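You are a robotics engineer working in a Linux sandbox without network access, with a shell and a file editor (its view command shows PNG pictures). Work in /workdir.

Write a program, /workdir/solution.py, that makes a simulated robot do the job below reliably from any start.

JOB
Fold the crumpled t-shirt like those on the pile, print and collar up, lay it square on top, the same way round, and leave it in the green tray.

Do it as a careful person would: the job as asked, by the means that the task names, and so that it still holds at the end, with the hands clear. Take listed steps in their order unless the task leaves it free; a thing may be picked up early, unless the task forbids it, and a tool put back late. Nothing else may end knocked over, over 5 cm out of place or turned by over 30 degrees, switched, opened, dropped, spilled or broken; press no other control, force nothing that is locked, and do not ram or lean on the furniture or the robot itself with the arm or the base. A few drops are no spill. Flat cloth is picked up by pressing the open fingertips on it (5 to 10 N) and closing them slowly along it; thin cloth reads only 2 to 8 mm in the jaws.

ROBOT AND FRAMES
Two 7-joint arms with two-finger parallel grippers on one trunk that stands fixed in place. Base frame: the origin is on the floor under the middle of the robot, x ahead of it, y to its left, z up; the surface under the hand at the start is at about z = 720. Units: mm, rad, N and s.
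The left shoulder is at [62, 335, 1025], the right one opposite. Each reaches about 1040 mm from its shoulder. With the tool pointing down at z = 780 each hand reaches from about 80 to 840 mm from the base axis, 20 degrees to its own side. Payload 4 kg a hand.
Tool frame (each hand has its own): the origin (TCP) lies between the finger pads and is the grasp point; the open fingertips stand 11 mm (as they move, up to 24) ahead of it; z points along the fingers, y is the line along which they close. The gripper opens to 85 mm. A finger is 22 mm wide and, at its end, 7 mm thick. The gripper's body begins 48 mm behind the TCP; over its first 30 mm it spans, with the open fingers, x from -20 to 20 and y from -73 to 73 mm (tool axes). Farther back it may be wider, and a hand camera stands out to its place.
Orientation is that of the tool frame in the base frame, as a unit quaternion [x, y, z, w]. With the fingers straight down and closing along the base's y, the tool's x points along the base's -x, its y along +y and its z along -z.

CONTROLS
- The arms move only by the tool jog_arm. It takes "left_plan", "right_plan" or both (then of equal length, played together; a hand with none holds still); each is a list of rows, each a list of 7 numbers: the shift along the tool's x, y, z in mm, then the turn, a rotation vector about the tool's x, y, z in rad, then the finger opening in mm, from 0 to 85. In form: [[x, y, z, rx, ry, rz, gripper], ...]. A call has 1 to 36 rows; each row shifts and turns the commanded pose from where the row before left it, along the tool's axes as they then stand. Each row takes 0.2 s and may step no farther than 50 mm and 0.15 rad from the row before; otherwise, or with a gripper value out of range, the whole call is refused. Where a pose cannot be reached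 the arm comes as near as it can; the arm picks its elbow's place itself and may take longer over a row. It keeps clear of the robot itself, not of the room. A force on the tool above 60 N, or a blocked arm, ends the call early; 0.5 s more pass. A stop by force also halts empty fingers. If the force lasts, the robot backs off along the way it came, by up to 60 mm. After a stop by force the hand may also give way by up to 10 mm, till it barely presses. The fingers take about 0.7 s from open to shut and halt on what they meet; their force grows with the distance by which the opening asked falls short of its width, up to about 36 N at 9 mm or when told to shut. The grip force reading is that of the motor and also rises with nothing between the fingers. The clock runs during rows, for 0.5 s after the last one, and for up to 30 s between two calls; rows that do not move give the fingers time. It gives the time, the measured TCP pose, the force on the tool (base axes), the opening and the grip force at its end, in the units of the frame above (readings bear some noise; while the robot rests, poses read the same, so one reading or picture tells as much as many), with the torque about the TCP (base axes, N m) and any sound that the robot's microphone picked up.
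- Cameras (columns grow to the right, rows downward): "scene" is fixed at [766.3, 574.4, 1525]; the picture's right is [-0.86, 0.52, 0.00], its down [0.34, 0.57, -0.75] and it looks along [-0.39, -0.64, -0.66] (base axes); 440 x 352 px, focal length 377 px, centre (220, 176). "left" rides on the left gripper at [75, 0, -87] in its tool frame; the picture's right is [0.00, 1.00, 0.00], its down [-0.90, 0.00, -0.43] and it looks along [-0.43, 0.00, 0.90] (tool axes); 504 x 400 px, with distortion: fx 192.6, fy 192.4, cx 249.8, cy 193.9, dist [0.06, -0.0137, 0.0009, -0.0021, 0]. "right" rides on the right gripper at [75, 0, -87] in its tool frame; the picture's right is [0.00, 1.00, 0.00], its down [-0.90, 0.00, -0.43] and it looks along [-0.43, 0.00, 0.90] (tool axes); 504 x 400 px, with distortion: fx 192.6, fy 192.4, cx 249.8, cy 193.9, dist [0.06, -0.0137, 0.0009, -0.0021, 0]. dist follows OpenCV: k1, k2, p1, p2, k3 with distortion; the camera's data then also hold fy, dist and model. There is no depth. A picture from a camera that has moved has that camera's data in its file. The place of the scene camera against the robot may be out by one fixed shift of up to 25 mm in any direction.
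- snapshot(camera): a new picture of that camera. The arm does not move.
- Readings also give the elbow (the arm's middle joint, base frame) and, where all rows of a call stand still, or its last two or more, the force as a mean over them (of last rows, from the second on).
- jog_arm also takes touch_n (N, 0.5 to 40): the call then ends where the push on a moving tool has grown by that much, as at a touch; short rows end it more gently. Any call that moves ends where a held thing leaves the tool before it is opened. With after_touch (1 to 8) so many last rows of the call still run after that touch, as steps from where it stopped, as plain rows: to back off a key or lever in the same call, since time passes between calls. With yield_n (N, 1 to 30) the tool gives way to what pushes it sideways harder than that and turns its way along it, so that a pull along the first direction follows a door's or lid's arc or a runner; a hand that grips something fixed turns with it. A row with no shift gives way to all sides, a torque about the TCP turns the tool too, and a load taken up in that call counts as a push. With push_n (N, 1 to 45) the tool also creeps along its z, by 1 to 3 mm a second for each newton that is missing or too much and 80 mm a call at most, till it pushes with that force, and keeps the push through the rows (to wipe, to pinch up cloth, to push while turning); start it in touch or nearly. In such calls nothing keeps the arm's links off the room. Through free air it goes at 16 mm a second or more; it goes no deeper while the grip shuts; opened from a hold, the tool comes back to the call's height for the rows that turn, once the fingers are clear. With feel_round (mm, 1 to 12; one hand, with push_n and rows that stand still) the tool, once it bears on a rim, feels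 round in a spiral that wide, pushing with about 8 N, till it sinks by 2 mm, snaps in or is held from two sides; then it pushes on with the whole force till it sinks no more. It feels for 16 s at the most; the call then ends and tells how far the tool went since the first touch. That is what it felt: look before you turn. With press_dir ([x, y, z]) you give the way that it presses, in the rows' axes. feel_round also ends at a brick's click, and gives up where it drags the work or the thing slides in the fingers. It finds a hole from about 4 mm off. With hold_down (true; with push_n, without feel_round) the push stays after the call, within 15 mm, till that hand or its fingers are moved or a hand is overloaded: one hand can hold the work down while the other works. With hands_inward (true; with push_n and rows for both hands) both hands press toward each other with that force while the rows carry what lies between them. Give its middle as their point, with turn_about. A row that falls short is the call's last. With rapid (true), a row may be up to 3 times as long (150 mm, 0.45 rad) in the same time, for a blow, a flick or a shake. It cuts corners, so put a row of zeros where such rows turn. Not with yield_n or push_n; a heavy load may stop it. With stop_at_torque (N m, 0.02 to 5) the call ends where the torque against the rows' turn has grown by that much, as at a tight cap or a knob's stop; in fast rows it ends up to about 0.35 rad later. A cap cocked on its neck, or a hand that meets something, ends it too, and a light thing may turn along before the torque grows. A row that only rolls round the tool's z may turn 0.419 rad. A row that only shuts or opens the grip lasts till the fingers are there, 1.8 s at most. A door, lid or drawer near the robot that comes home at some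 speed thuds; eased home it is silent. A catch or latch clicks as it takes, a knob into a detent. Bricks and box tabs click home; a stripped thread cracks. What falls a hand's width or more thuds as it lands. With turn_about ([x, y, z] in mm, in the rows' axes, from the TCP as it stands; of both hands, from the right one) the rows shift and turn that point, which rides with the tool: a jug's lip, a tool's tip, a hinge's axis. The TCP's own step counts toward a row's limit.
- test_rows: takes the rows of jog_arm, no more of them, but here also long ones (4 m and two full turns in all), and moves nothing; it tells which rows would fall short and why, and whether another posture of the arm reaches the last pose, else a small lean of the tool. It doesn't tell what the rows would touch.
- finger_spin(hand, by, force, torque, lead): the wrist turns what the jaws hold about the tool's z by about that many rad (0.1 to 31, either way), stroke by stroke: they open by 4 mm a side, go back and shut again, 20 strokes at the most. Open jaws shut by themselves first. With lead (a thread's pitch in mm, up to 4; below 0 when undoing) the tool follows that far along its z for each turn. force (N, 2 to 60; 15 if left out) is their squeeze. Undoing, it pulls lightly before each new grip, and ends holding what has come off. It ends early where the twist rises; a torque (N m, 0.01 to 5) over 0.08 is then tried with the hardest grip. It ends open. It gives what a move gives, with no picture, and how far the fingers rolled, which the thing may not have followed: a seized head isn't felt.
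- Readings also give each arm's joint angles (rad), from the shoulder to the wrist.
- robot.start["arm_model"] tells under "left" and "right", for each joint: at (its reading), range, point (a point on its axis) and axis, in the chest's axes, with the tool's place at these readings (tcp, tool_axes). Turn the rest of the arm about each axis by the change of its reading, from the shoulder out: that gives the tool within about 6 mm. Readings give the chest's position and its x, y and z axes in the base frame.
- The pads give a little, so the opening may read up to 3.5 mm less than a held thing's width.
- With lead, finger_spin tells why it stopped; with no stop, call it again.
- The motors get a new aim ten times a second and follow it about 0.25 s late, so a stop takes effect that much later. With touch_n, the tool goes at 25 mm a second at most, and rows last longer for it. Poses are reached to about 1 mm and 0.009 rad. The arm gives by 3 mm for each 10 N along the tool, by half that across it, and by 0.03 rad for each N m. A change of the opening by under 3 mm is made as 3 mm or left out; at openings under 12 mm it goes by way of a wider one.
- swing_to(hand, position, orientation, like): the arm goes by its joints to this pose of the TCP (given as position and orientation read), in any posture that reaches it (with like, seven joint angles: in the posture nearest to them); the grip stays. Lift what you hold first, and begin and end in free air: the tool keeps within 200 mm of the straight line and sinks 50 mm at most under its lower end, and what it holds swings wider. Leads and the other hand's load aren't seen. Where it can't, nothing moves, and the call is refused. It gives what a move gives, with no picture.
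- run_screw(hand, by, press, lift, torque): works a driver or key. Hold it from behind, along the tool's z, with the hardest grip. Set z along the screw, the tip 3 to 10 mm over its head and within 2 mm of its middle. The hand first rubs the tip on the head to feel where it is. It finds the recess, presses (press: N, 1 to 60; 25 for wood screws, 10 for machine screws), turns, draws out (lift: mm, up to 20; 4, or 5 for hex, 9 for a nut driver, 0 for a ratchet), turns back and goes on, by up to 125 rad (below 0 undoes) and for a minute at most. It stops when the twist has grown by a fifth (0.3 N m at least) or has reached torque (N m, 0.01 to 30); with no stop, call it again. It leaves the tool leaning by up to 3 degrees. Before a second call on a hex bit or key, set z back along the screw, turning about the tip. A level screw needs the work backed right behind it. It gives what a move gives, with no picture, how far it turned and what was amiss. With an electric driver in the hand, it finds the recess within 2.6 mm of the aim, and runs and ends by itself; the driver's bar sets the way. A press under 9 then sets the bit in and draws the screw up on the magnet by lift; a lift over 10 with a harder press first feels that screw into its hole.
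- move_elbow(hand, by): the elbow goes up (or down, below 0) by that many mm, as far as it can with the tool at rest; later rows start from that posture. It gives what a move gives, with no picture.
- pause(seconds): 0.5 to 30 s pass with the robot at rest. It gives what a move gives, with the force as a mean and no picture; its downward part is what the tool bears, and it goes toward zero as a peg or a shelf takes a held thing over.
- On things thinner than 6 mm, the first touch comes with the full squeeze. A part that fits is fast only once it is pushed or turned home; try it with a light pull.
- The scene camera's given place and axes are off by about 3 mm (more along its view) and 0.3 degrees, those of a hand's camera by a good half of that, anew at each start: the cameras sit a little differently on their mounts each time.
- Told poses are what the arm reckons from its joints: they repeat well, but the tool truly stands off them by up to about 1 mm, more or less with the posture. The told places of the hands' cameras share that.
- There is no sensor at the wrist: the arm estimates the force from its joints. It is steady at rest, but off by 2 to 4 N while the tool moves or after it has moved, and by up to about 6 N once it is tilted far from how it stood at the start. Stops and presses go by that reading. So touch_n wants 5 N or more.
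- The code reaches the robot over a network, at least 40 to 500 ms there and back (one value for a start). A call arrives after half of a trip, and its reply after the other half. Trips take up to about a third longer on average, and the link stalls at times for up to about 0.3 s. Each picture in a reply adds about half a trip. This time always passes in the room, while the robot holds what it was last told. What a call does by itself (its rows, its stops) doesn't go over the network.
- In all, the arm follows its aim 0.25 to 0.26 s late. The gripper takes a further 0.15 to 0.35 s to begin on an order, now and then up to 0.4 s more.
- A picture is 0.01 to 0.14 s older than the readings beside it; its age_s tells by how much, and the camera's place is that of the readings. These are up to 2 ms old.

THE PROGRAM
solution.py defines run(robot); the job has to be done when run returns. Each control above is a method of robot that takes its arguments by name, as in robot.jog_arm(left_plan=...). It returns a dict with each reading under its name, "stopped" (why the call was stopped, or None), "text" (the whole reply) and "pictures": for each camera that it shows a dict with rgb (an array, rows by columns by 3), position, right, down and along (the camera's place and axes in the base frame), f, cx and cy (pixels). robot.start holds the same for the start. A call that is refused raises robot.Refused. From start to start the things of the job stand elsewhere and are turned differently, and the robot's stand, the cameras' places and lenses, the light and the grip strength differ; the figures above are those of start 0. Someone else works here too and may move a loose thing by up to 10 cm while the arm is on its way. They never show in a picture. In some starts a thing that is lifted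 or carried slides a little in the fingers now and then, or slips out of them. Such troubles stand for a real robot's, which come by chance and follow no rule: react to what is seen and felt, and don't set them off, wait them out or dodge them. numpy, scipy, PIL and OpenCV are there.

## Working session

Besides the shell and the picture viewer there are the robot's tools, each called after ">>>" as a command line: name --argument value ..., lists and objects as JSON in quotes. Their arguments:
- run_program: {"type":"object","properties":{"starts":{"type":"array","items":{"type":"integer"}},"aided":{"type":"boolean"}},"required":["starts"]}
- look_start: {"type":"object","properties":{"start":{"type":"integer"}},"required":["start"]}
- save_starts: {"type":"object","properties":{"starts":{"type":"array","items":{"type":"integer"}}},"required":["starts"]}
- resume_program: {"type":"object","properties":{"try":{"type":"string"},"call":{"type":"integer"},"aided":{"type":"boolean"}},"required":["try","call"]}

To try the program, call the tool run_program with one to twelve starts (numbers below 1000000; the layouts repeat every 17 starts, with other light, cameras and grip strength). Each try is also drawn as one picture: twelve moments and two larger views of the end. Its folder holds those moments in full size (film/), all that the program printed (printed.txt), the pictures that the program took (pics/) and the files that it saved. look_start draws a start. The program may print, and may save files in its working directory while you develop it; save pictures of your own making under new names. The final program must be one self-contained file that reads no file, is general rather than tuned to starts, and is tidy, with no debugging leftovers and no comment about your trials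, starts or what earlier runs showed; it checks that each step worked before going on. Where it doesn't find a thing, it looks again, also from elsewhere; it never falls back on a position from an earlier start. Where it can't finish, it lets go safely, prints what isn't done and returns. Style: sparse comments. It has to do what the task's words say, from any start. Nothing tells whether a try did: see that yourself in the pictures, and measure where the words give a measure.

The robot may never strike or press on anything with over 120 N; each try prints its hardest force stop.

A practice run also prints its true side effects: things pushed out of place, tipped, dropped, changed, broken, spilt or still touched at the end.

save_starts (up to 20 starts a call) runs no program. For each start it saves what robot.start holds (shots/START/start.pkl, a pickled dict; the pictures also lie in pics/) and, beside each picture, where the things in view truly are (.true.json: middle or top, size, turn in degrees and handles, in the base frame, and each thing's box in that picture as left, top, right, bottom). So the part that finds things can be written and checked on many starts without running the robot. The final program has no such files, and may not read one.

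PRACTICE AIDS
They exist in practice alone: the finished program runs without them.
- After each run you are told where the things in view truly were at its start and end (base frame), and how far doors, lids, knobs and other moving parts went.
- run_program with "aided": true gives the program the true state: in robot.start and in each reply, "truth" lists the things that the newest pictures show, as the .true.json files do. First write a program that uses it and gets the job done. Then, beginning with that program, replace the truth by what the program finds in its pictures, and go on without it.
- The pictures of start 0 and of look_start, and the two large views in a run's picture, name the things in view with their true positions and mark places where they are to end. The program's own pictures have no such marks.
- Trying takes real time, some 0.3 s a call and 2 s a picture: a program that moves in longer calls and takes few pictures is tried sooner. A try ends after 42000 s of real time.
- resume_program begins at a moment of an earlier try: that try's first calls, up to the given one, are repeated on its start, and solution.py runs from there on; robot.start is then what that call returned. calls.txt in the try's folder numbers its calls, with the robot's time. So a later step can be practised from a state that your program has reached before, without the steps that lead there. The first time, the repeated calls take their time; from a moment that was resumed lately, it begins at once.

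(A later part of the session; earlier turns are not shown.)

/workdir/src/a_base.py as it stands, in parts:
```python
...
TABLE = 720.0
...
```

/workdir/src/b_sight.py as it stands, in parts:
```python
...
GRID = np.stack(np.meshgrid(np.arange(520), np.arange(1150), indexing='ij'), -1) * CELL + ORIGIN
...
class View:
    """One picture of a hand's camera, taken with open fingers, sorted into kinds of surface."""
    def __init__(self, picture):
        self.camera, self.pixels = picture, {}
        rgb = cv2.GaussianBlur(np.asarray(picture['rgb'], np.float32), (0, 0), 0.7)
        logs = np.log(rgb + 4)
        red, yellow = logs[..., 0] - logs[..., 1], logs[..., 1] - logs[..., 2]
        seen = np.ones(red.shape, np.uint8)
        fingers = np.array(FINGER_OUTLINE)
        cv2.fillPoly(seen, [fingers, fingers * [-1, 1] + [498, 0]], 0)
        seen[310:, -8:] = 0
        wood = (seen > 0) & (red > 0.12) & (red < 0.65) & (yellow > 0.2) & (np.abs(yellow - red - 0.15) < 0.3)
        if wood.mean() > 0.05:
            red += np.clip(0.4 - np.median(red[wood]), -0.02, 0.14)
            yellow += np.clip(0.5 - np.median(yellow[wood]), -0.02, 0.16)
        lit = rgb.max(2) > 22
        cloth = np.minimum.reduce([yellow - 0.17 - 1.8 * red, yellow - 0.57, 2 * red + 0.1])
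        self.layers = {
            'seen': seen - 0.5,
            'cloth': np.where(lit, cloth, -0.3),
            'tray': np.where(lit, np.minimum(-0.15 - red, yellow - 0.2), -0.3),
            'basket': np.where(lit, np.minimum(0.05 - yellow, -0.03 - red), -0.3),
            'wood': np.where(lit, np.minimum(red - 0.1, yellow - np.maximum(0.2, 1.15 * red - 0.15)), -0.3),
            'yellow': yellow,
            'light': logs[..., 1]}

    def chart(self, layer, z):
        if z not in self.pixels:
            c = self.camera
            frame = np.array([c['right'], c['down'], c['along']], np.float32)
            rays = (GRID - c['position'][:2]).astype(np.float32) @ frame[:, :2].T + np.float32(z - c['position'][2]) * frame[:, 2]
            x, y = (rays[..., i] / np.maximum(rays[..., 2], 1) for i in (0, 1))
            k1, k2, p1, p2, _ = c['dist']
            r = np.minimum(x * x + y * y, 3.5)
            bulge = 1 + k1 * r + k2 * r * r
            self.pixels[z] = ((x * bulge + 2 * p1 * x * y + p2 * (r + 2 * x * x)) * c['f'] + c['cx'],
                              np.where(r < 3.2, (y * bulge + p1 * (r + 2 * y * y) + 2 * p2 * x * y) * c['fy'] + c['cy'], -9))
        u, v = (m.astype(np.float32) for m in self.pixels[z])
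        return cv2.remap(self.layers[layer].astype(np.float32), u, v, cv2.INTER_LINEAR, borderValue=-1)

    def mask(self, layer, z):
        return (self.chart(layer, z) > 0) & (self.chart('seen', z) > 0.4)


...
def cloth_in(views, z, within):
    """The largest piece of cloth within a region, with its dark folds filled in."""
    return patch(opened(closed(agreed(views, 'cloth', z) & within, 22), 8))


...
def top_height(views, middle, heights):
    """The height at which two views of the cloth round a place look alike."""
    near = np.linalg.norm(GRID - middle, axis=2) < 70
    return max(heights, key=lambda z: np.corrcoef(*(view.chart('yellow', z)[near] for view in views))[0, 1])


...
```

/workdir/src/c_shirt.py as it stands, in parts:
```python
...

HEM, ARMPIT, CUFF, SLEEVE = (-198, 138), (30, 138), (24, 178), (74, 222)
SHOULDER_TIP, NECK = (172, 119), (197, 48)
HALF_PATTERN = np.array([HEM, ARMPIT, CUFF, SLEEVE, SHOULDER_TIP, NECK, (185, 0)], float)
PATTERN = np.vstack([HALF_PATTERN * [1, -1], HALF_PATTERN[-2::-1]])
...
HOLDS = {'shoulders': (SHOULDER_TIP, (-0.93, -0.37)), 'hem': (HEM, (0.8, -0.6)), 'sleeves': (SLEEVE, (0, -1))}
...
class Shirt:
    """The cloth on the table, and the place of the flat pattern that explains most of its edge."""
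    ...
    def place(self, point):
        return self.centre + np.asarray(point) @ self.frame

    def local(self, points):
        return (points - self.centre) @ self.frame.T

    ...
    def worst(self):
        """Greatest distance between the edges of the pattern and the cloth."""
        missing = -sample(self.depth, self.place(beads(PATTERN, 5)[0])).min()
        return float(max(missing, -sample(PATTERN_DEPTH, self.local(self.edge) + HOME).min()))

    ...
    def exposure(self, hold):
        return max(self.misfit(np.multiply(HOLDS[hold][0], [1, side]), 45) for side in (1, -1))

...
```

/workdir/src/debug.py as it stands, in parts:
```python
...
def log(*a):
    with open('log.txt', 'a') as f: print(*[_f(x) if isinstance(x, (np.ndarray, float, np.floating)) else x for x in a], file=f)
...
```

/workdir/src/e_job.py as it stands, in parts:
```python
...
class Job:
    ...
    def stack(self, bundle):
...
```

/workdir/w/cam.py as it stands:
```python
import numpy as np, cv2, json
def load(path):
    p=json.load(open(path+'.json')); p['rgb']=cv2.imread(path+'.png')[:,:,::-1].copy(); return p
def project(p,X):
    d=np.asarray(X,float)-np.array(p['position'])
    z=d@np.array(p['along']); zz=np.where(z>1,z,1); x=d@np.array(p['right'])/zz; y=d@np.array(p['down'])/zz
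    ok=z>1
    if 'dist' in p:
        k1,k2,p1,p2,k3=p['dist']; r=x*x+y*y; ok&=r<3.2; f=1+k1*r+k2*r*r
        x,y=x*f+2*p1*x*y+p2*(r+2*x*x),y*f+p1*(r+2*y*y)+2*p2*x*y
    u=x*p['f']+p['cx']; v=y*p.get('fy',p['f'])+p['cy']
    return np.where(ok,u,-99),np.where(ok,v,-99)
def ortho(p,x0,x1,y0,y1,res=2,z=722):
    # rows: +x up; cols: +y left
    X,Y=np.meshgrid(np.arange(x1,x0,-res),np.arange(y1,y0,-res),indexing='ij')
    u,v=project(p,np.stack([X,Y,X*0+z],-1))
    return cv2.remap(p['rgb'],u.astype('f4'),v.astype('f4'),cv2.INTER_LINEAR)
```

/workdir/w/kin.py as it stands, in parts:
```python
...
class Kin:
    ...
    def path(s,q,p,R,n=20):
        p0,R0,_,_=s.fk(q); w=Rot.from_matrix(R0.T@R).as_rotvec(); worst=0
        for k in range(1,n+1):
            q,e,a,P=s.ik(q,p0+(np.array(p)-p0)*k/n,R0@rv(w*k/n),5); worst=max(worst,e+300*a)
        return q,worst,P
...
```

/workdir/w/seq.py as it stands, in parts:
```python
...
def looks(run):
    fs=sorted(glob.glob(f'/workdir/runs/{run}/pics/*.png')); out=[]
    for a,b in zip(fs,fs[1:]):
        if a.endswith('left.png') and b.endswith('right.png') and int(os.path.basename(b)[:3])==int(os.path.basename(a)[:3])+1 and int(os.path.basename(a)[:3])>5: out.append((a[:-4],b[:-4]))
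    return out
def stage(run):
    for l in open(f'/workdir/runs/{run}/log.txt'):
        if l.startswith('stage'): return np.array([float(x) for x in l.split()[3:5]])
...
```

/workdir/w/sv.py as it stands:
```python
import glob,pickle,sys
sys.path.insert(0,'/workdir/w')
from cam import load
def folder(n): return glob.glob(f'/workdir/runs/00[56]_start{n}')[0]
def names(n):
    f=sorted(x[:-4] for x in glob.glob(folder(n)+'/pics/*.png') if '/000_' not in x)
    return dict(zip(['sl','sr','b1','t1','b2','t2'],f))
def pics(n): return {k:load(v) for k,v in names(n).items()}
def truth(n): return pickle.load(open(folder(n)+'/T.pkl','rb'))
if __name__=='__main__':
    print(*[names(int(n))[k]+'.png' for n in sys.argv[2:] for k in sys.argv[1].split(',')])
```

View /tmp/a.png

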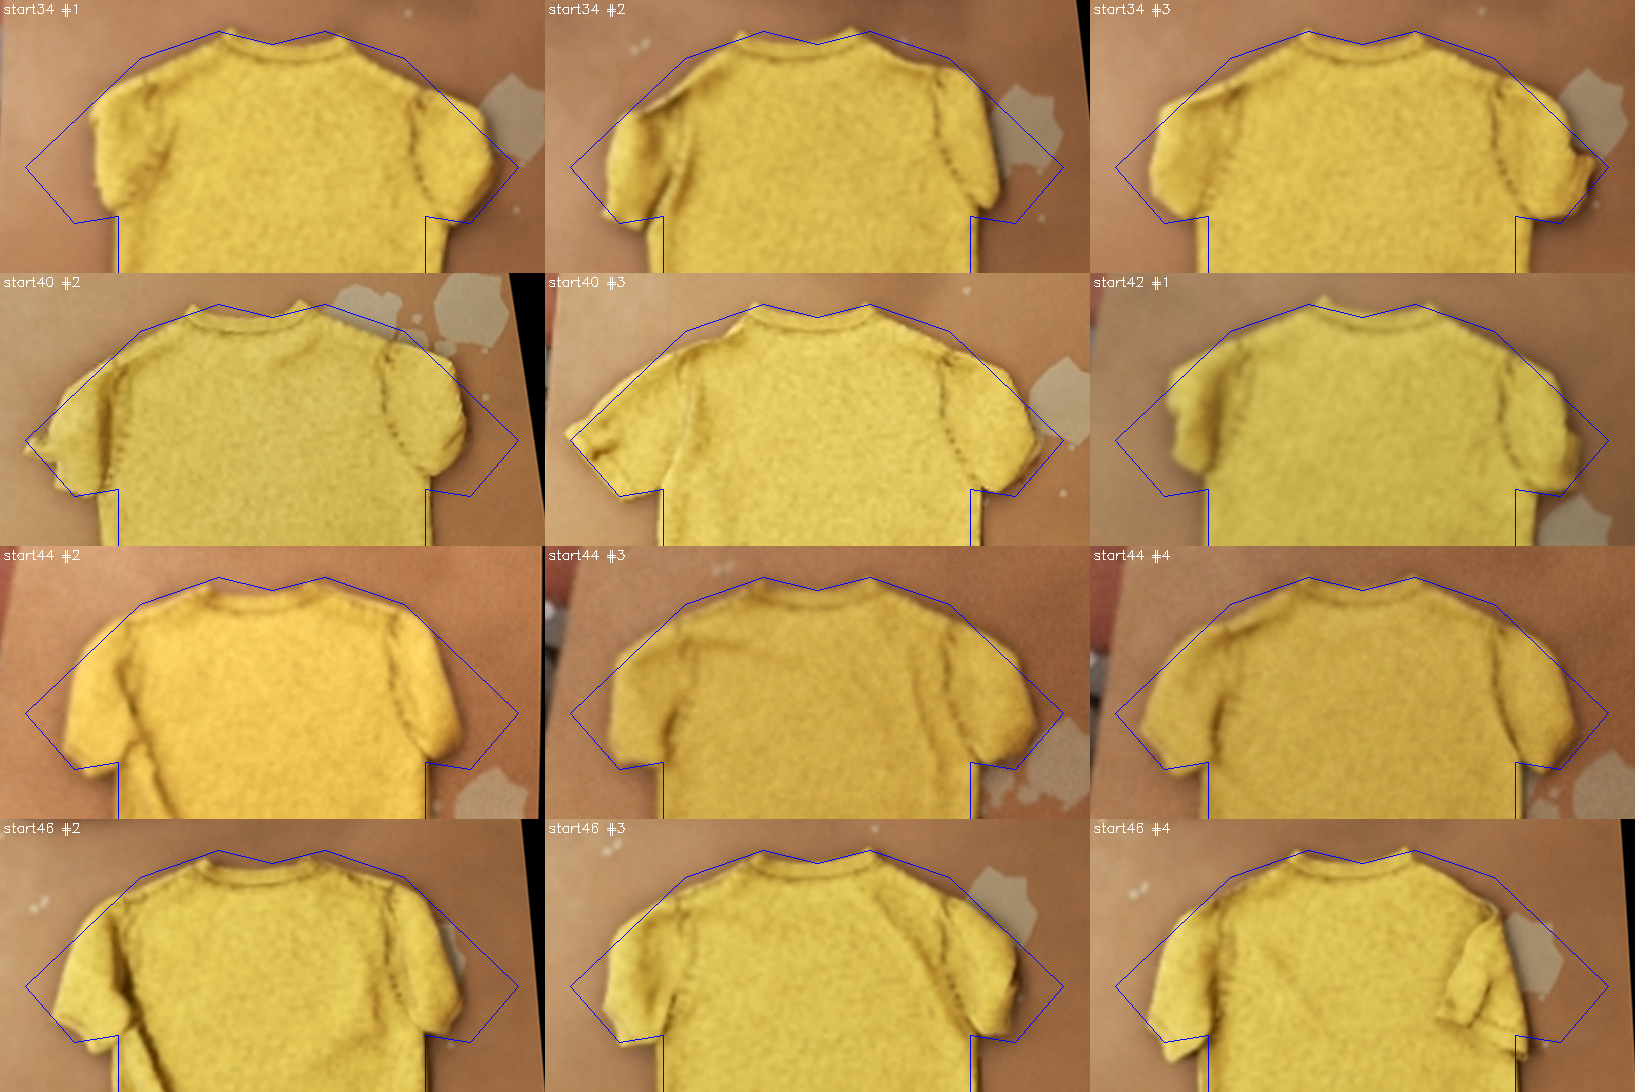

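```bash
cd /workdir; cat w/kin.py; python3 - <<'E'
import pickle,glob,numpy as np
f=sorted(glob.glob('shots/*/start.pkl'))[0]; s=pickle.load(open(f,'rb')); print(f)
for h in ('left','right'):
    m=s['arm_model'][h]
    for k,v in m.items():
        if k=='joints':
            for j in v: print(h,j)
        else: print(h,k,v)
E
cat w/mock.py | head -120; grep -h "^    >" runs/007_*/log.txt | cut -c1-90 | sort | uniq -c | sort -rn | head
```

```text
import numpy as np, pickle
from scipy.spatial.transform import Rotation as Rot
DOWN = np.diag([-1.0, 1.0, -1.0])
def rz(a): return Rot.from_rotvec([0, 0, a]).as_matrix()
def rv(v): return Rot.from_rotvec(v).as_matrix()
def down(yaw=0.0, pitch=0.0, roll=0.0):
    return rz(yaw) @ DOWN @ rv([0, pitch, 0]) @ rv([roll, 0, 0])
def rod(a,t):
    K=np.array([[0,-a[2],a[1]],[a[2],0,-a[0]],[-a[1],a[0],0]]); return np.eye(3)+np.sin(t)*K+(1-np.cos(t))*K@K
class Kin:
    def __init__(s,start,h):
        m=start['arm_model'][h]; c=np.array(start['chest position'])
        s.at=np.array(m['at']); s.lo,s.hi=np.array(m['range']).T; s.pt=np.array(m['point'])+c; s.ax=np.array(m['axis']); s.ax/=np.linalg.norm(s.ax,axis=1)[:,None]
        s.tcp=np.array(m['tcp'])+c; s.R0=Rot.from_matrix(np.array(m['tool_axes']).T).as_matrix()
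    def fk(s,q):
        R=np.eye(3);t=np.zeros(3);P=[];A=[]
        for i in range(7):
            P.append(R@s.pt[i]+t);A.append(R@s.ax[i])
            Ri=rod(s.ax[i],q[i]-s.at[i]); t=t+R@(s.pt[i]-Ri@s.pt[i]); R=R@Ri
        return R@s.tcp+t,R@s.R0,np.array(P),np.array(A)
    def ik(s,q,p,R,it=12):
        q=q.copy()
        for _ in range(it):
            p0,R0,P,A=s.fk(q)
            e=np.r_[(p-p0)/300,Rot.from_matrix(R@R0.T).as_rotvec()]
            J=np.vstack([np.cross(A,p0-P).T/300,A.T])
            m=0.3
            g=np.clip(s.lo+m-q,0,None)-np.clip(q-s.hi+m,0,None)
            Ji=J.T@np.linalg.inv(J@J.T+1e-3*np.eye(6))
            dq=Ji@e+(np.eye(7)-Ji@J)@g*0.3
            q=np.clip(q+dq/max(1,np.abs(dq).max()/0.3),s.lo,s.hi)
        p0,R0,P,A=s.fk(q)
        return q,np.linalg.norm(p-p0),np.linalg.norm(Rot.from_matrix(R@R0.T).as_rotvec()),P
    def path(s,q,p,R,n=20):
        p0,R0,_,_=s.fk(q); w=Rot.from_matrix(R0.T@R).as_rotvec(); worst=0
        for k in range(1,n+1):
            q,e,a,P=s.ik(q,p0+(np.array(p)-p0)*k/n,R0@rv(w*k/n),5); worst=max(worst,e+300*a)
        return q,worst,P
if __name__=='__main__':
    np.set_printoptions(precision=2,suppress=True)
    st=pickle.load(open('shots/0/start.pkl','rb'))
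    K={h:Kin(st,h) for h in ('left','right')}
    def seq(h,L):
        q=K[h].at
        for p,R in L:
            q,w,P=K[h].path(q,p,down(*R)); print(h,p,np.round(R,2),q,'err %.1f'%w,'elbow',P[3].round())
        print()
    pi=np.pi
    seq('left',[([451,199,1250],(0,)),([458,128,1252],(0,)),([462,100,1252],(0,))])
    seq('left',[([520,250,950],(pi/2,pi/2)),([520,0,830],(pi/2,pi/2)),([520,0,1350],(pi/2,1.0))])
    seq('left',[([520,250,950],(-pi/2,-1.13)),([520,0,830],(-pi/2,-1.13)),([520,0,1350],(-pi/2,-1.0))])
    seq('right',[([520,-250,950],(pi/2,-1.13)),([520,0,830],(pi/2,-1.13)),([520,0,1350],(pi/2,-1.0))])
    seq('right',[([520,-250,950],(-pi/2,pi/2)),([520,0,830],(-pi/2,pi/2)),([520,0,1350],(-pi/2,1.0))])
    seq('right',[([520,-250,950],(pi/2,0)),([520,-250,950],(pi,0)),([520,-250,950],(-pi/2,pi/2)),([520,0,830],(-pi/2,pi/2)),([520,0,1350],(-pi/2,1.0))])
    seq('left',[([520,250,950],(pi/2,0)),([520,250,950],(pi,0)),([520,250,950],(-pi/2,-1.13)),([520,0,830],(-pi/2,-1.13)),([520,0,1350],(-pi/2,-1.0))])
    for s in range(17):
        st=pickle.load(open(f'shots/{s}/start.pkl','rb')); print(s,st['left_joint angles'],st['right_joint angles'],st['chest position'],st['left_orientation'])
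shots/0/start.pkl
left at [0.38153, 0.51679, -0.35517, 1.49226, 0.18902, 1.16588, 2.3726]
left range [[-3.05433, 3.05433], [-2.19911, 2.19911], [-3.05433, 3.05433], [0.03491, 2.53073], [-3.05433, 3.05433], [-2.04204, 2.04204], [-3.05433, 3.05433]]
left point [[60.0, 330.0, -128.4], [62.0, 335.0, 0.0], [160.8, 302.2, 182.9], [253.3, 258.7, 366.9], [387.1, 120.7, 286.0], [457.0, 52.9, 244.3], [457.0, 52.9, 76.8]]
left axis [[0.0, 0.0, -1.0], [0.3723, 0.9281, 0.0], [0.4586, -0.1839, 0.8694], [0.6297, 0.7576, -0.1718], [0.6611, -0.6388, -0.3936], [0.6951, 0.7189, 0.0009], [0.0009, 0.0003, -1.0]]
left slides [False, False, False, False, False, False, False]
left tcp [457.2, 52.9, -65.2]
left tool_axes [[-1.0, -0.0003, -0.0009], [-0.0003, 1.0, 0.0003], [0.0009, 0.0003, -1.0]]
right at [0.36512, 0.56566, 0.90076, 1.59052, -0.46408, 1.2144, -2.51694]
right range [[-3.05433, 3.05433], [-2.19911, 2.19911], [-3.05433, 3.05433], [0.03491, 2.53073], [-3.05433, 3.05433], [-2.04204, 2.04204], [-3.05433, 3.05433]]
right point [[60.0, -330.0, -128.4], [61.9, -335.0, 0.0], [169.5, -300.7, 177.6], [277.4, -255.2, 352.5], [438.2, -364.4, 277.0], [518.8, -422.4, 240.0], [518.7, -422.3, 72.6]]
right axis [[0.0, 0.0, 1.0], [-0.3571, 0.9341, 0.0], [-0.5006, -0.1914, -0.8442], [0.3964, 0.8163, -0.4201], [-0.7595, 0.5486, 0.3494], [0.5853, 0.8108, -0.0008], [0.0009, 0.0003, 1.0]]
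right slides [False, False, False, False, False, False, False]
right tcp [518.6, -422.3, -69.5]
right tool_axes [[-1.0, 0.0006, 0.0009], [0.0006, 1.0, -0.0003], [-0.0009, -0.0003, -1.0]]
# rough cloth + render mock: python3 w/mock.py LAYOUT...   (log and pictures in /tmp/mock/LAYOUT)
import sys,os,pickle,runpy,shutil,time,traceback; sys.path.insert(0,'/workdir/w')
import cv2, mock0, sv
from kin import *
from cam import project
from scipy.spatial import Delaunay
import scipy.sparse as sp
HALF=np.array([(-198,138),(30,138),(24,178),(74,222),(172,119),(197,48),(185,0)],float); PAT=np.vstack([HALF*[1,-1],HALF[-2::-1]])
NEAR=[200,200,200,200,200,250,300,300,250,300,300,200,200,400,200,300,250]; LEFT=[700,900,400,1000,800,650,800,600,750,600,800,1000,600,700,800,600,650]
def rot(a): return np.array([[np.cos(a),np.sin(a)],[-np.sin(a),np.cos(a)]])
def rect(c,s,a): return c+np.array([[1,1],[1,-1],[-1,-1],[-1,1]])*np.array(s)/2@rot(a)
class Robot(mock0.Robot):
    def __init__(s,n):
        super().__init__(n); T=sv.truth(n+17); s.n=n; s.k=0; g=lambda k:[np.array(T[k]['centre'][:2]),T[k]['size'][:2],np.radians(T[k]['yaw'])]
        s.B,s.G,s.P=g('washing basket'),g('green tray'),g('folded yellow t-shirt1'); s.B0=(s.B[0].copy(),s.B[2]); s.left=LEFT[n]
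        pts=[a+(b-a)*t for a,b in zip(PAT,np.roll(PAT,-1,0)) for t in np.arange(0,1,1/np.ceil(np.linalg.norm(b-a)/20))]
        ins=lambda p:cv2.pointPolygonTest(PAT.astype('f4'),(float(p[0]),float(p[1])),True)
        pts+=[p for p in [(x+10*(j%2),y) for j,y in enumerate(np.arange(-216,220,18)) for x in np.arange(-200,200,20)] if ins(p)>11]
        s.U=np.array(pts,float); s.T=np.array([t for t in Delaunay(s.U).simplices if ins(s.U[t].mean(0))>1]); N=len(s.U)
        D=np.linalg.norm(s.U[:,None]-s.U,axis=2); s.D=D; i,j=np.nonzero(np.triu((D>0)&(D<43))); s.i,s.j,s.L=i,j,D[i,j]; s.kk=np.where(s.L<27,1,.012)
        s.M=sp.csr_matrix((np.r_[np.ones(len(i)),-np.ones(len(i))],(np.r_[i,j],np.r_[np.arange(len(i)),np.arange(len(i))])),shape=(N,len(i)))
        s.X=np.c_[s.B[0]+(s.U*[.33,.42])@rot(s.B[2]),724+np.random.rand(N)*20]; s.V=s.X*0; s.land=np.zeros(N); s.held={}; s.bh=None; s.clock=0; s.cmd={'left':85,'right':85}
    def tip(s,h): p,R,_,_=s.K[h].fk(s.q[h]); return p+24*R[:,2],R
    def floor(s,X): return np.where((np.abs((X[:,:2]-s.P[0])@rot(s.P[2]).T)<[135,160]).all(1),765,721.)
    def step(s,goal,n=10):
        start={h:s.X[s.held[h]].copy() for h in s.held}
        for k in range(n):
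            s.clock+=1; X0=s.X; X=X0+s.V*.8; X[:,2]-=1.6; F=s.floor(X0)
            for it in range(20):
                d=X[s.j]-X[s.i]; l=np.linalg.norm(d,axis=1)+1e-6; X=X+.25*(s.M@(d*((l-s.L)/l*np.where(l>s.L,np.maximum(s.kk,.25),s.kk))[:,None]))
                for h,I in s.held.items():
                    a=start[h]+(goal[h]-start[h])*(k+1)/n; X[I]=a
                    v=X-a[0]; r=np.linalg.norm(v,axis=1)+1e-6; X-=v*(np.clip(r-s.D[I[0]]*1.02,0,None)/r)[:,None]
                on=X[:,2]<F; X[on,2]=F[on]; m=(X-X0)[on,:2]; r=np.linalg.norm(m,axis=1,keepdims=True)+1e-9; X[on,:2]-=m*np.minimum(1,.08/r)
            s.land[X[:,2]>F+8]=s.clock; s.V=X-X0; s.X=X
    def jog_arm(s,left_plan=None,right_plan=None,rapid=False,**kw):
        P={h:p for h,p in (('left',left_plan),('right',right_plan)) if p}; n=len(left_plan or right_plan); assert all(len(p)==n<=36 for p in P.values()); t=s.t
        for k in range(n):
            mock0.Robot.jog_arm(s,**{h+'_plan':[p[k]] for h,p in P.items()},rapid=rapid)
            for h,p in P.items():
                tip,R=s.tip(h); g=p[k][6]
                if g==0 and s.cmd[h]>0:
                    loc=np.abs((tip[:2]-s.B[0])@rot(s.B[2]).T)-np.array(s.B[1])/2
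                    if abs(loc.max())<10 and tip[2]<760: s.bh=((s.B[0]-tip[:2])@rot(np.arctan2(R[1,1],R[0,1])).T,s.B[2]-np.arctan2(R[1,1],R[0,1]))
                    else:
                        r=np.linalg.norm(s.X[:,:2]-tip[:2],axis=1); I=np.argsort(r)[:max(2,(r<15).sum())]
                        if r.min()<18: s.held[h]=I; s.off=getattr(s,'off',{}); s.off[h]=(s.X[I]-tip)*[1,1,0]@R
                if g>0:
                    if h in s.held:
                        if len(s.held)==2 and s.high>1000: s.snap=[s.U[I].mean(0) for I in s.held.values()]
                        del s.held[h]; s.settle=8
                    if h=='left': s.bh=None
                s.cmd[h]=g
                if h=='left' and s.bh:
                    a=np.arctan2(R[1,1],R[0,1]); c=tip[:2]+s.bh[0]@rot(a)
                    if np.linalg.norm(s.X[:,:2].mean(0)-s.B[0])<80: s.X[:,:2]+=c-s.B[0]
                    s.B[0],s.B[2]=c,a+s.bh[1]
            if s.held or getattr(s,'settle',0)>0:
                s.settle=getattr(s,'settle',0)-1; s.step({h:s.tip(h)[0]+s.off[h]@s.tip(h)[1].T for h in s.held})
            s.high=max(getattr(s,'high',0),s.X[:,2].max()) if s.held else getattr(s,'high',0)*(len(s.held)>0)
            gp=min(np.linalg.norm(a-b) for a in s.chain('left') for b in s.chain('right'))
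            s.gp=min(getattr(s,'gp',999),gp)
        s.t=t+.2*n+.7; return s.reply()
    def chain(s,h):
        p,R,P,_=s.K[h].fk(s.q[h]); J=[P[1],P[3],P[5],p-110*R[:,2]]; return [a+(b-a)*t for a,b in zip(J,J[1:]) for t in np.linspace(0,1,6)]
    def reply(s):
        L=super().reply()
        for h in s.K: L[h+'_width']=s.cmd[h] or (3 if h in s.held or s.bh else 0)
        return L
    def snapshot(s,camera):
        s.t+=.3; s.k+=1
        if getattr(s,'snap',None):
            a,b=s.snap; s.snap=None
            if abs(a[0]-b[0])<40 and abs(a[0])>120:
                Y=s.X[:,:2]-s.X[:,:2].mean(0); U=s.U-s.U.mean(0); u,_,vt=np.linalg.svd(U.T@Y); s.X=np.c_[U@(u@vt)+s.X[:,:2].mean(0),np.full(len(U),721.)]; s.V*=0
        if camera=='scene': return {'pictures':{'scene':None}}
        p,R,_,_=s.K[camera].fk(s.q[camera]); c=dict(s.start['pictures'][camera]); c.update(position=p+R@[75,0,-87],right=R[:,1],down=R@[-.902,0,-.431],along=R@[-.431,0,.902]); im=np.zeros((400,504,3),'u1'); im[:]=(150,75,65)
        def poly(Q,z,col,sub=1):
            Q=np.asarray(Q,float)
            if sub>1: Q=np.array([a+(b-a)*t for a,b in zip(Q,np.roll(Q,-1,0)) for t in np.arange(sub)/sub])
            u,v=project(c,Q if z is None else np.c_[Q,np.full(len(Q),z)])
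            if (u!=-99).all(): cv2.fillPoly(im,[(np.c_[u,v]*16).astype('i4')],col,cv2.LINE_8,4)
        for x in range(NEAR[s.n],1200,100):
            for y in np.arange(s.left,-1300,-100): poly(rect(np.array([x+50,y-50]),(101,101),0),720,(170,113,68))
        for o,col,top in ((s.B,(60,110,190),765),(s.G,(50,115,55),780)):
            for z in np.linspace(720,top,8): poly(rect(*o),z,col,6)
        pr=lambda c_,sz,col:poly(rect(s.P[0]+np.array(c_)@rot(s.P[2]),sz,s.P[2]),764,col,3)
        pr((0,0),(172,188),(205,172,65)); pr((0,10),(48,14),(80,80,120)); pr((0,-45),(50,8),(165,145,85)); pr((0,-65),(70,8),(165,145,85))
        X,T=s.X,s.T; nz=np.cross(X[T[:,1]]-X[T[:,0]],X[T[:,2]]-X[T[:,0]])[:,2]
        for k in np.argsort(s.land[T].mean(1)):
            a,b=s.U[T[k]].mean(0); col=(205,172,65)
            if nz[k]>0 and abs(b)<24 and 96<a<116: col=(80,80,120)
            if nz[k]>0 and abs(b)<34 and 25<a<60: col=(175,150,80)
            poly(X[T[k]]+[0,0,2],None,col)
        F=np.array([(0,400),(0,335),(50,288),(110,275),(172,222),(182,250),(155,305),(165,350),(200,325),(250,325),(250,400)]); cv2.fillPoly(im,[F],(20,15,15)); cv2.fillPoly(im,[F*[-1,1]+[498,0]],(20,15,15))
        c['rgb']=im; cv2.imwrite('%03d_%s.png'%(s.k,camera),im[:,:,::-1]); return {'stopped':None,'text':'','pictures':{camera:c}}
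if __name__=='__main__':
    for n in sys.argv[1:]:
        d='/tmp/mock/'+n; shutil.rmtree(d,True); os.makedirs(d); os.chdir(d); np.random.seed(int(n)); r=Robot(int(n)); t=time.time()
        try: runpy.run_path('/workdir/solution.py')['run'](r)
        except Exception: traceback.print_exc()
        loc=(r.X[:,:2]-r.P[0])@rot(r.P[2]).T
        print('layout',n,'sim',round(r.t),'real',round(time.time()-t),'cloth in pile frame',loc.min(0).round(),loc.max(0).round(),'gap',round(r.gp),'basket off',(r.B[0]-r.B0[0]).round(),flush=True)
     22     > stops so far: 1
      1     > the right forearm leant on something, up to 24 N
      1     > left hand out of reach, approached as far as the arm can: row 33 (row 33: joint 1 at
      1     > left hand out of reach, approached as far as the arm can: row 3 (row 3: joint 1 at i
      1     > left hand out of reach, approached as far as the arm can: row 2 (row 2: joint 1 at i
      1     > left hand out of reach, approached as far as the arm can: row 10 (row 10: joint 1 at
```

```bash
cd /workdir; cat > w/el.py <<'E'
import re,sys
for run in sys.argv[1:]:
    print('==',run)
    for l in open(f'/workdir/runs/{run}/log.txt'):
        if l.startswith('MOVE'): print(l.strip(),end=' | ')
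        if l.startswith(' . '):
            m=re.findall(r'([lr])\[(\S+) (\S+) (\S+) (\S+) l(\S+) .*?el(\d+)\]',l)
            print(' '.join(f'{h}({x},{y},{z}){e}' for h,x,y,z,yaw,le,e in m if h=='l' or int(e)>100),end='; ')
    print()
E
python3 w/el.py 007_start42 007_start44; python3 - <<'E'
import sys; sys.path.insert(0,'/workdir/w')
import sv,numpy as np
for n in range(17):
    T=sv.truth(n+17); g=T['green tray']; b=T['washing basket']; p=T['folded yellow t-shirt1']
    print(n,'tray',np.round(g['centre'][:2]),g['size'],round(g['yaw']),'pile',p['size'],'basket',np.round(b['centre'][:2]),b['size'],round(b['yaw']))
E
```

```text
== 007_start42
l(480,330,1120)17; l(400,400,1080)17; l(400,400,1080)17; l(412,286,940)11; l(412,386,940)15; l(443,232,743)50; l(443,437,743)39; l(443,437,863)40; l(438,490,940)38; l(389,577,940)39; MOVE tip | l(353,507,754)88; l(353,507,721)74; l(367,498,725)81; l(556,-46,732)85; l(562,-80,842)70; l(400,306,1120)33; MOVE ends | l(491,338,720)99; l(496,318,721)100; l(624,372,732)90; l(659,378,842)80; l(400,306,1120)29; MOVE hem | l(342,253,720)164; l(361,244,721)171; l(425,-46,732)141; l(431,-81,842)138; l(400,306,1120)111; MOVE shoulders | l(603,334,720)141; l(599,314,721)141; l(597,355,732)13 r(380,317,732)300; l(625,196,780)235; l(625,196,900)212; l(400,306,1120)237; MOVE tip | l(368,106,750)342; l(368,106,717)337; l(389,108,728)340; l(553,-31,744)291; l(540,44,900)282; l(540,45,900)275; l(400,400,1080)369; 
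== 007_start44
l(480,330,1120)24; l(400,400,1080)22; l(400,400,1080)23; l(484,315,940)60; l(477,415,940)60; l(372,342,743)3; l(372,522,743)12; l(372,522,863)10; l(503,494,940)215; l(459,584,940)200; MOVE tip | l(435,479,754)162; l(435,479,721)155; l(444,492,724)159; l(589,-31,744)164; l(592,-46,732)156; l(598,-80,842)116; l(437,307,1120)81; MOVE ends | l(543,373,720)167; l(542,352,721)167; l(658,384,732)158; l(692,390,842)133; l(437,307,1120)115; MOVE shoulders | l(437,125,720)127; l(456,135,720)124; l(418,317,732)86; l(412,351,842)94; l(437,307,1120)149; MOVE hem | l(473,-9,720)187; l(482,10,720)186; l(467,-45,732)34; l(473,-79,842)38; l(437,307,1120)2; MOVE shoulders | l(635,330,720)74; l(631,309,720)74; l(633,355,732)8; l(627,389,842)9; l(437,307,1120)1; MOVE hem | l(435,-19,720)48; l(445,-0.63,720)49; l(462,-46,732)30; l(468,-80,842)32; l(468,-80,900)31; l(400,400,1080)3; 
0 tray [ 645. -444.] [270.0, 320.0, 60.0] 38 pile [180.0, 199.0, 20.0] basket [426. 208.] [220.0, 270.0, 45.0] -111
1 tray [ 728. -159.] [270.0, 320.0, 60.0] 79 pile [180.0, 199.0, 20.0] basket [370. 441.] [220.0, 270.0, 45.0] -100
2 tray [ 669. -712.] [270.0, 320.0, 60.0] 41 pile [180.0, 199.0, 20.0] basket [427. -98.] [220.0, 270.0, 45.0] -109
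3 tray [613. 201.] [270.0, 320.0, 60.0] 155 pile [180.0, 199.0, 20.0] basket [397. 549.] [220.0, 270.0, 45.0] -89
4 tray [ 681. -376.] [270.0, 320.0, 60.0] 16 pile [180.0, 199.0, 20.0] basket [434. 355.] [220.0, 270.0, 45.0] -108
5 tray [ 706. -485.] [270.0, 320.0, 60.0] -71 pile [180.0, 199.0, 20.0] basket [444. 218.] [220.0, 270.0, 45.0] -101
6 tray [ 703. -355.] [270.0, 320.0, 60.0] -67 pile [180.0, 199.0, 20.0] basket [514. 388.] [220.0, 270.0, 45.0] -114
7 tray [ 750. -343.] [270.0, 320.0, 60.0] 56 pile [180.0, 199.0, 20.0] basket [556. 126.] [220.0, 270.0, 45.0] -86
8 tray [ 553. -288.] [270.0, 320.0, 60.0] -66 pile [180.0, 199.0, 20.0] basket [433. 338.] [220.0, 270.0, 45.0] -86
9 tray [ 575. -421.] [270.0, 320.0, 60.0] -108 pile [180.0, 199.0, 20.0] basket [529. 173.] [220.0, 270.0, 45.0] -116
10 tray [ 546. -276.] [270.0, 320.0, 60.0] -81 pile [180.0, 199.0, 20.0] basket [502. 372.] [220.0, 270.0, 45.0] -78
11 tray [ 501. -169.] [270.0, 320.0, 60.0] -63 pile [180.0, 199.0, 20.0] basket [423. 495.] [220.0, 270.0, 45.0] -107
12 tray [ 635. -622.] [270.0, 320.0, 60.0] 148 pile [180.0, 199.0, 20.0] basket [388. 139.] [220.0, 270.0, 45.0] -93
13 tray [ 661. -395.] [270.0, 320.0, 60.0] -67 pile [180.0, 199.0, 20.0] basket [650. 259.] [220.0, 270.0, 45.0] -115
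14 tray [ 555. -369.] [270.0, 320.0, 60.0] 10 pile [180.0, 199.0, 20.0] basket [447. 343.] [220.0, 270.0, 45.0] -99
15 tray [ 656. -745.] [270.0, 320.0, 60.0] 99 pile [180.0, 199.0, 20.0] basket [519. 127.] [220.0, 270.0, 45.0] -111
16 tray [ 616. -455.] [270.0, 320.0, 60.0] -22 pile [180.0, 199.0, 20.0] basket [493. 208.] [220.0, 270.0, 45.0] -89
```

```bash
cd /workdir; cat > w/t8.py <<'E'
import sys; sys.path.insert(0,'/workdir/w')
from seq import *
im=np.full((1000,1100,3),255,'u1'); im2=im.copy()
cols=[(255,0,0),(0,150,0),(0,0,255),(200,120,0),(150,0,150),(0,150,150)]
def P(q): return np.stack([550-q[:,1]*2.3,500-q[:,0]*2.3],1).astype('i4')
n=0
for run,ks,I in (('007_start34',(1,2,3),im),('007_start40',(2,3),im),('007_start42',(1,),im),('007_start44',(3,4),im),('007_start46',(3,),im),('007_start44',(1,2),im2),('007_start46',(1,2),im2),('007_start37',(1,),im2),('007_start41',(1,),im2)):
    L=looks(run); c=stage(run)
    for k in ks:
        ps=[load(f) for f in L[k]]; views=[View(p) for p in ps]
        mask=cloth_in(views,TABLE+4,np.linalg.norm(GRID-c,axis=2)<330); s=Shirt(views,mask)
        cv2.polylines(I,[P(s.local(s.edge))],True,cols[n%6],1,cv2.LINE_AA); n+=1
        if s.bar is not None: print(run,k,s.local(s.bar))
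for I in (im,im2):
    cv2.polylines(I,[P(PATTERN)],True,(0,0,0),2)
    for v in range(-200,201,50): I[int(500-v*2.3),::5]=100; I[::5,int(550-v*2.3)]=100
cv2.imwrite('/tmp/a.png',cv2.resize(np.hstack([im,im2])[:,:,::-1],None,fx=.75,fy=.75,interpolation=cv2.INTER_AREA))
E
python3 w/t8.py
```

```text
007_start44 1 [106.8395248    5.11326372]
007_start46 1 [107.40816777   8.19044664]
007_start37 1 [112.45179364   2.351024  ]
007_start41 1 [114.07748553   4.18874819]
```

View /tmp/a.png

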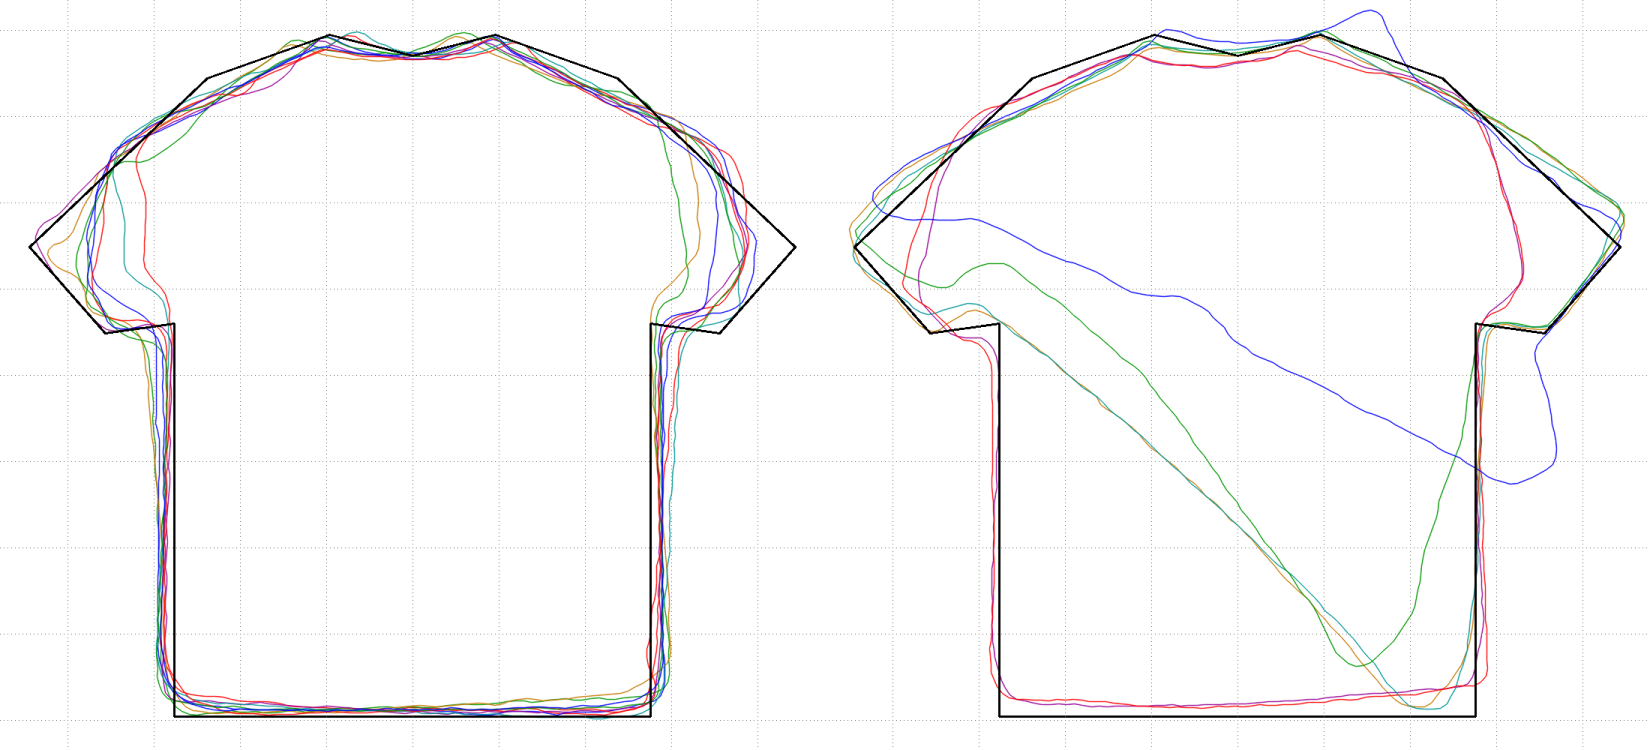

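```bash
cd /workdir; mkdir -p old/v1 && cp src/* old/v1/; python3 - <<'E'
s=open('src/b_sight.py').read()
a=s.index("    def chart(self, layer, z):"); b=s.index("    def mask(self, layer, z):")
s=s[:a]+'''    def pixels(self, points, z):
        c = self.camera
        frame = np.array([c['right'], c['down'], c['along']], np.float32)
        rays = (points - c['position'][:2]).astype(np.float32) @ frame[:, :2].T + np.float32(z - c['position'][2]) * frame[:, 2]
        x, y = (rays[..., i] / np.maximum(rays[..., 2], 1) for i in (0, 1))
        k1, k2, p1, p2, fx, fy, cx, cy = np.float32([*c['dist'][:4], c['f'], c['fy'], c['cx'], c['cy']])
        r = np.minimum(x * x + y * y, 3.5)
        bulge = 1 + k1 * r + k2 * r * r
        return ((x * bulge + 2 * p1 * x * y + p2 * (r + 2 * x * x)) * fx + cx,
                np.where(r < 3.2, (y * bulge + p1 * (r + 2 * y * y) + 2 * p2 * x * y) * fy + cy, np.float32(-9)))

    def read(self, layer, pixels):
        return cv2.remap(self.layers[layer].astype(np.float32), *pixels, cv2.INTER_LINEAR, borderValue=-1)

    def chart(self, layer, z):
        if z != self.level:
            self.level, self.grid = z, self.pixels(GRID, z)
        return self.read(layer, self.grid)

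'''+s[b:]
s=s.replace("self.camera, self.pixels = picture, {}","self.camera, self.level, self.grid = picture, None, None")
s=s.replace("""    near = np.linalg.norm(GRID - middle, axis=2) < 70
    return max(heights, key=lambda z: np.corrcoef(*(view.chart('yellow', z)[near] for view in views))[0, 1])""",
"""    near = GRID[np.linalg.norm(GRID - middle, axis=2) < 70][None]
    return max(heights, key=lambda z: np.corrcoef(*(view.read('yellow', view.pixels(near, z))[0] for view in views))[0, 1])""")
open('src/b_sight.py','w').write(s)
s=open('src/c_shirt.py').read()
s=s.replace("""HEM, ARMPIT, CUFF, SLEEVE = (-198, 138), (30, 138), (24, 178), (74, 222)
SHOULDER_TIP, NECK = (172, 119), (197, 48)
HALF_PATTERN = np.array([HEM, ARMPIT, CUFF, SLEEVE, SHOULDER_TIP, NECK, (185, 0)], float)""","""HEM, ARMPIT, CUFF, SLEEVE = (-194, 143), (29, 145), (29, 178), (86, 224)
SHOULDER_TIP, NECK = (162, 119), (196, 48)
HALF_PATTERN = np.array([HEM, ARMPIT, CUFF, SLEEVE, (138, 160), SHOULDER_TIP, NECK, (185, 0)], float)""")
open('src/c_shirt.py','w').write(s)
E
cat > w/t9.py <<'E'
import sys; sys.path.insert(0,'/workdir/w')
from seq import *
for run in sys.argv[1:]:
    L=looks(run); c=stage(run)
    for k in range(len(L)):
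        views=[View(load(f)) for f in L[k]]
        mask=cloth_in(views,TABLE+4,np.linalg.norm(GRID-c,axis=2)<300); s=Shirt(views,mask)
        loc=np.stack(np.meshgrid(np.arange(-170,165,2.),np.arange(-120,121,2.),indexing='ij'),-1); ok=(loc[...,0]<10)|(np.abs(loc[...,1])<85)
        w=[]
        for v in views:
            l=v.read('light',v.pixels(s.place(loc),TABLE+4)); w.append(cv2.GaussianBlur(l,(0,0),8)-cv2.GaussianBlur(l,(0,0),2))
        w=np.mean(w,0)[ok]
        e=s.local(s.edge); mid=np.abs(e[:,1])<25
        log(run[4:],k,'score',s.score,'worst',s.worst(),'ex',*[s.exposure(h) for h in HOLDS],'bar',None if s.bar is None else s.local(s.bar),'wr',np.percentile(w,[90,99])*100,'len',np.median(e[mid&(e[:,0]>0),0])-np.median(e[mid&(e[:,0]<0),0]),'slv',e[:,1].min(),e[:,1].max())
E
python3 w/t9.py 007_start{34,37,40,41,42,44,46} 2>/dev/null
```

```text
start34 0 score 0.40 worst 188 ex 178 20 148 bar None wr 11 42 len 196 slv -215 146
start34 1 score 0.85 worst 61 ex 4.20 4.18 44 bar None wr 1.39 3.93 len 378 slv -189 168
start34 2 score 0.85 worst 59 ex 7.39 3.22 44 bar None wr 1.30 2.77 len 379 slv -166 183
start34 3 score 0.92 worst 32 ex 2.69 3.15 20 bar None wr 1.26 2.85 len 379 slv -198 190
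start37 0 score 0.40 worst 222 ex 156 145 207 bar None wr 8.74 17 len 142 slv -22 148
start37 1 score 0.56 worst 179 ex 2.96 165 2.55 bar 113 4.18 wr 16 60 len 267 slv -222 224
start37 2 score 0.49 worst 288 ex 22 277 126 bar None wr 11 23 len nan slv -103 229
start37 3 score 0.38 worst 212 ex 81 198 176 bar None wr 7.82 50 len 101 slv -163 38
start37 4 score 0.55 worst 142 ex 107 4.11 23 bar None wr 2.07 42 len 246 slv -202 211
start40 0 score 0.38 worst 218 ex 47 204 5.35 bar None wr 6.93 30 len nan slv -209 213
start40 1 score 0.68 worst 101 ex 64 3.02 10 bar None wr 1.64 34 len 287 slv -202 205
start40 2 score 0.86 worst 45 ex 2.87 4.62 32 bar None wr 1.04 2.96 len 376 slv -176 202
start40 3 score 0.92 worst 28 ex 3.02 5.15 17 bar None wr 1.14 3.22 len 381 slv -195 217
start40 4 score 0.65 worst 155 ex 66 51 141 bar None wr 8.79 18 len 380 slv -201 82
start40 5 score 0.47 worst 210 ex 110 108 195 bar None wr 8.39 28 len 227 slv -25 148
start40 6 score 0.48 worst 218 ex 204 88 204 bar None wr 5.93 49 len nan slv -45 147
start41 0 score 0.37 worst 181 ex 171 36 140 bar None wr 12 47 len 186 slv -218 145
start41 1 score 0.44 worst 250 ex 2.98 237 12 bar 114 8.22 wr 25 157 len nan slv -219 215
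start41 2 score 0.44 worst 226 ex 4.22 212 22 bar 106 47 wr 6.53 61 len 190 slv -191 263
start41 3 score 0.39 worst 233 ex 2.98 220 14 bar 106 11 wr 34 159 len 194 slv -221 222
start41 4 score 0.45 worst 220 ex 5.64 207 19 bar 103 46 wr 5.48 48 len 192 slv -196 261
start42 0 score 0.66 worst 119 ex 78 2.82 9 bar None wr 5.29 22 len 249 slv -204 216
start42 1 score 0.87 worst 43 ex 3.26 3.00 29 bar None wr 1.32 2.65 len 382 slv -184 183
start42 2 score 0.51 worst 306 ex 18 291 116 bar None wr 6.56 24 len nan slv -219 110
start44 0 score 0.37 worst 276 ex 14 264 70 bar None wr 8.23 48 len nan slv -211 218
start44 1 score 0.70 worst 177 ex 4.20 162 6.24 bar 108 3.65 wr 6.60 46 len 272 slv -226 223
start44 2 score 0.77 worst 58 ex 2.73 7.97 44 bar None wr 1.94 6.67 len 371 slv -166 184
start44 3 score 0.91 worst 41 ex 2.15 4.26 26 bar None wr 1.61 3.62 len 379 slv -193 186
start44 4 score 0.91 worst 36 ex 2.07 3.93 22 bar None wr 1.27 2.53 len 380 slv -190 195
start46 0 score 0.35 worst 217 ex 60 204 159 bar None wr 8.32 54 len 67 slv -61 150
start46 1 score 0.68 worst 176 ex 3.98 162 4.82 bar 108 6.93 wr 6.82 63 len 273 slv -223 222
start46 2 score 0.80 worst 55 ex 2.78 5.24 41 bar None wr 2.66 17 len 372 slv -170 190
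start46 3 score 0.89 worst 44 ex 3.18 3.35 31 bar None wr 1.40 3.64 len 380 slv -178 188
start46 4 score 0.84 worst 79 ex 13 3.62 65 bar None wr 1.47 4.94 len 381 slv -149 188
```

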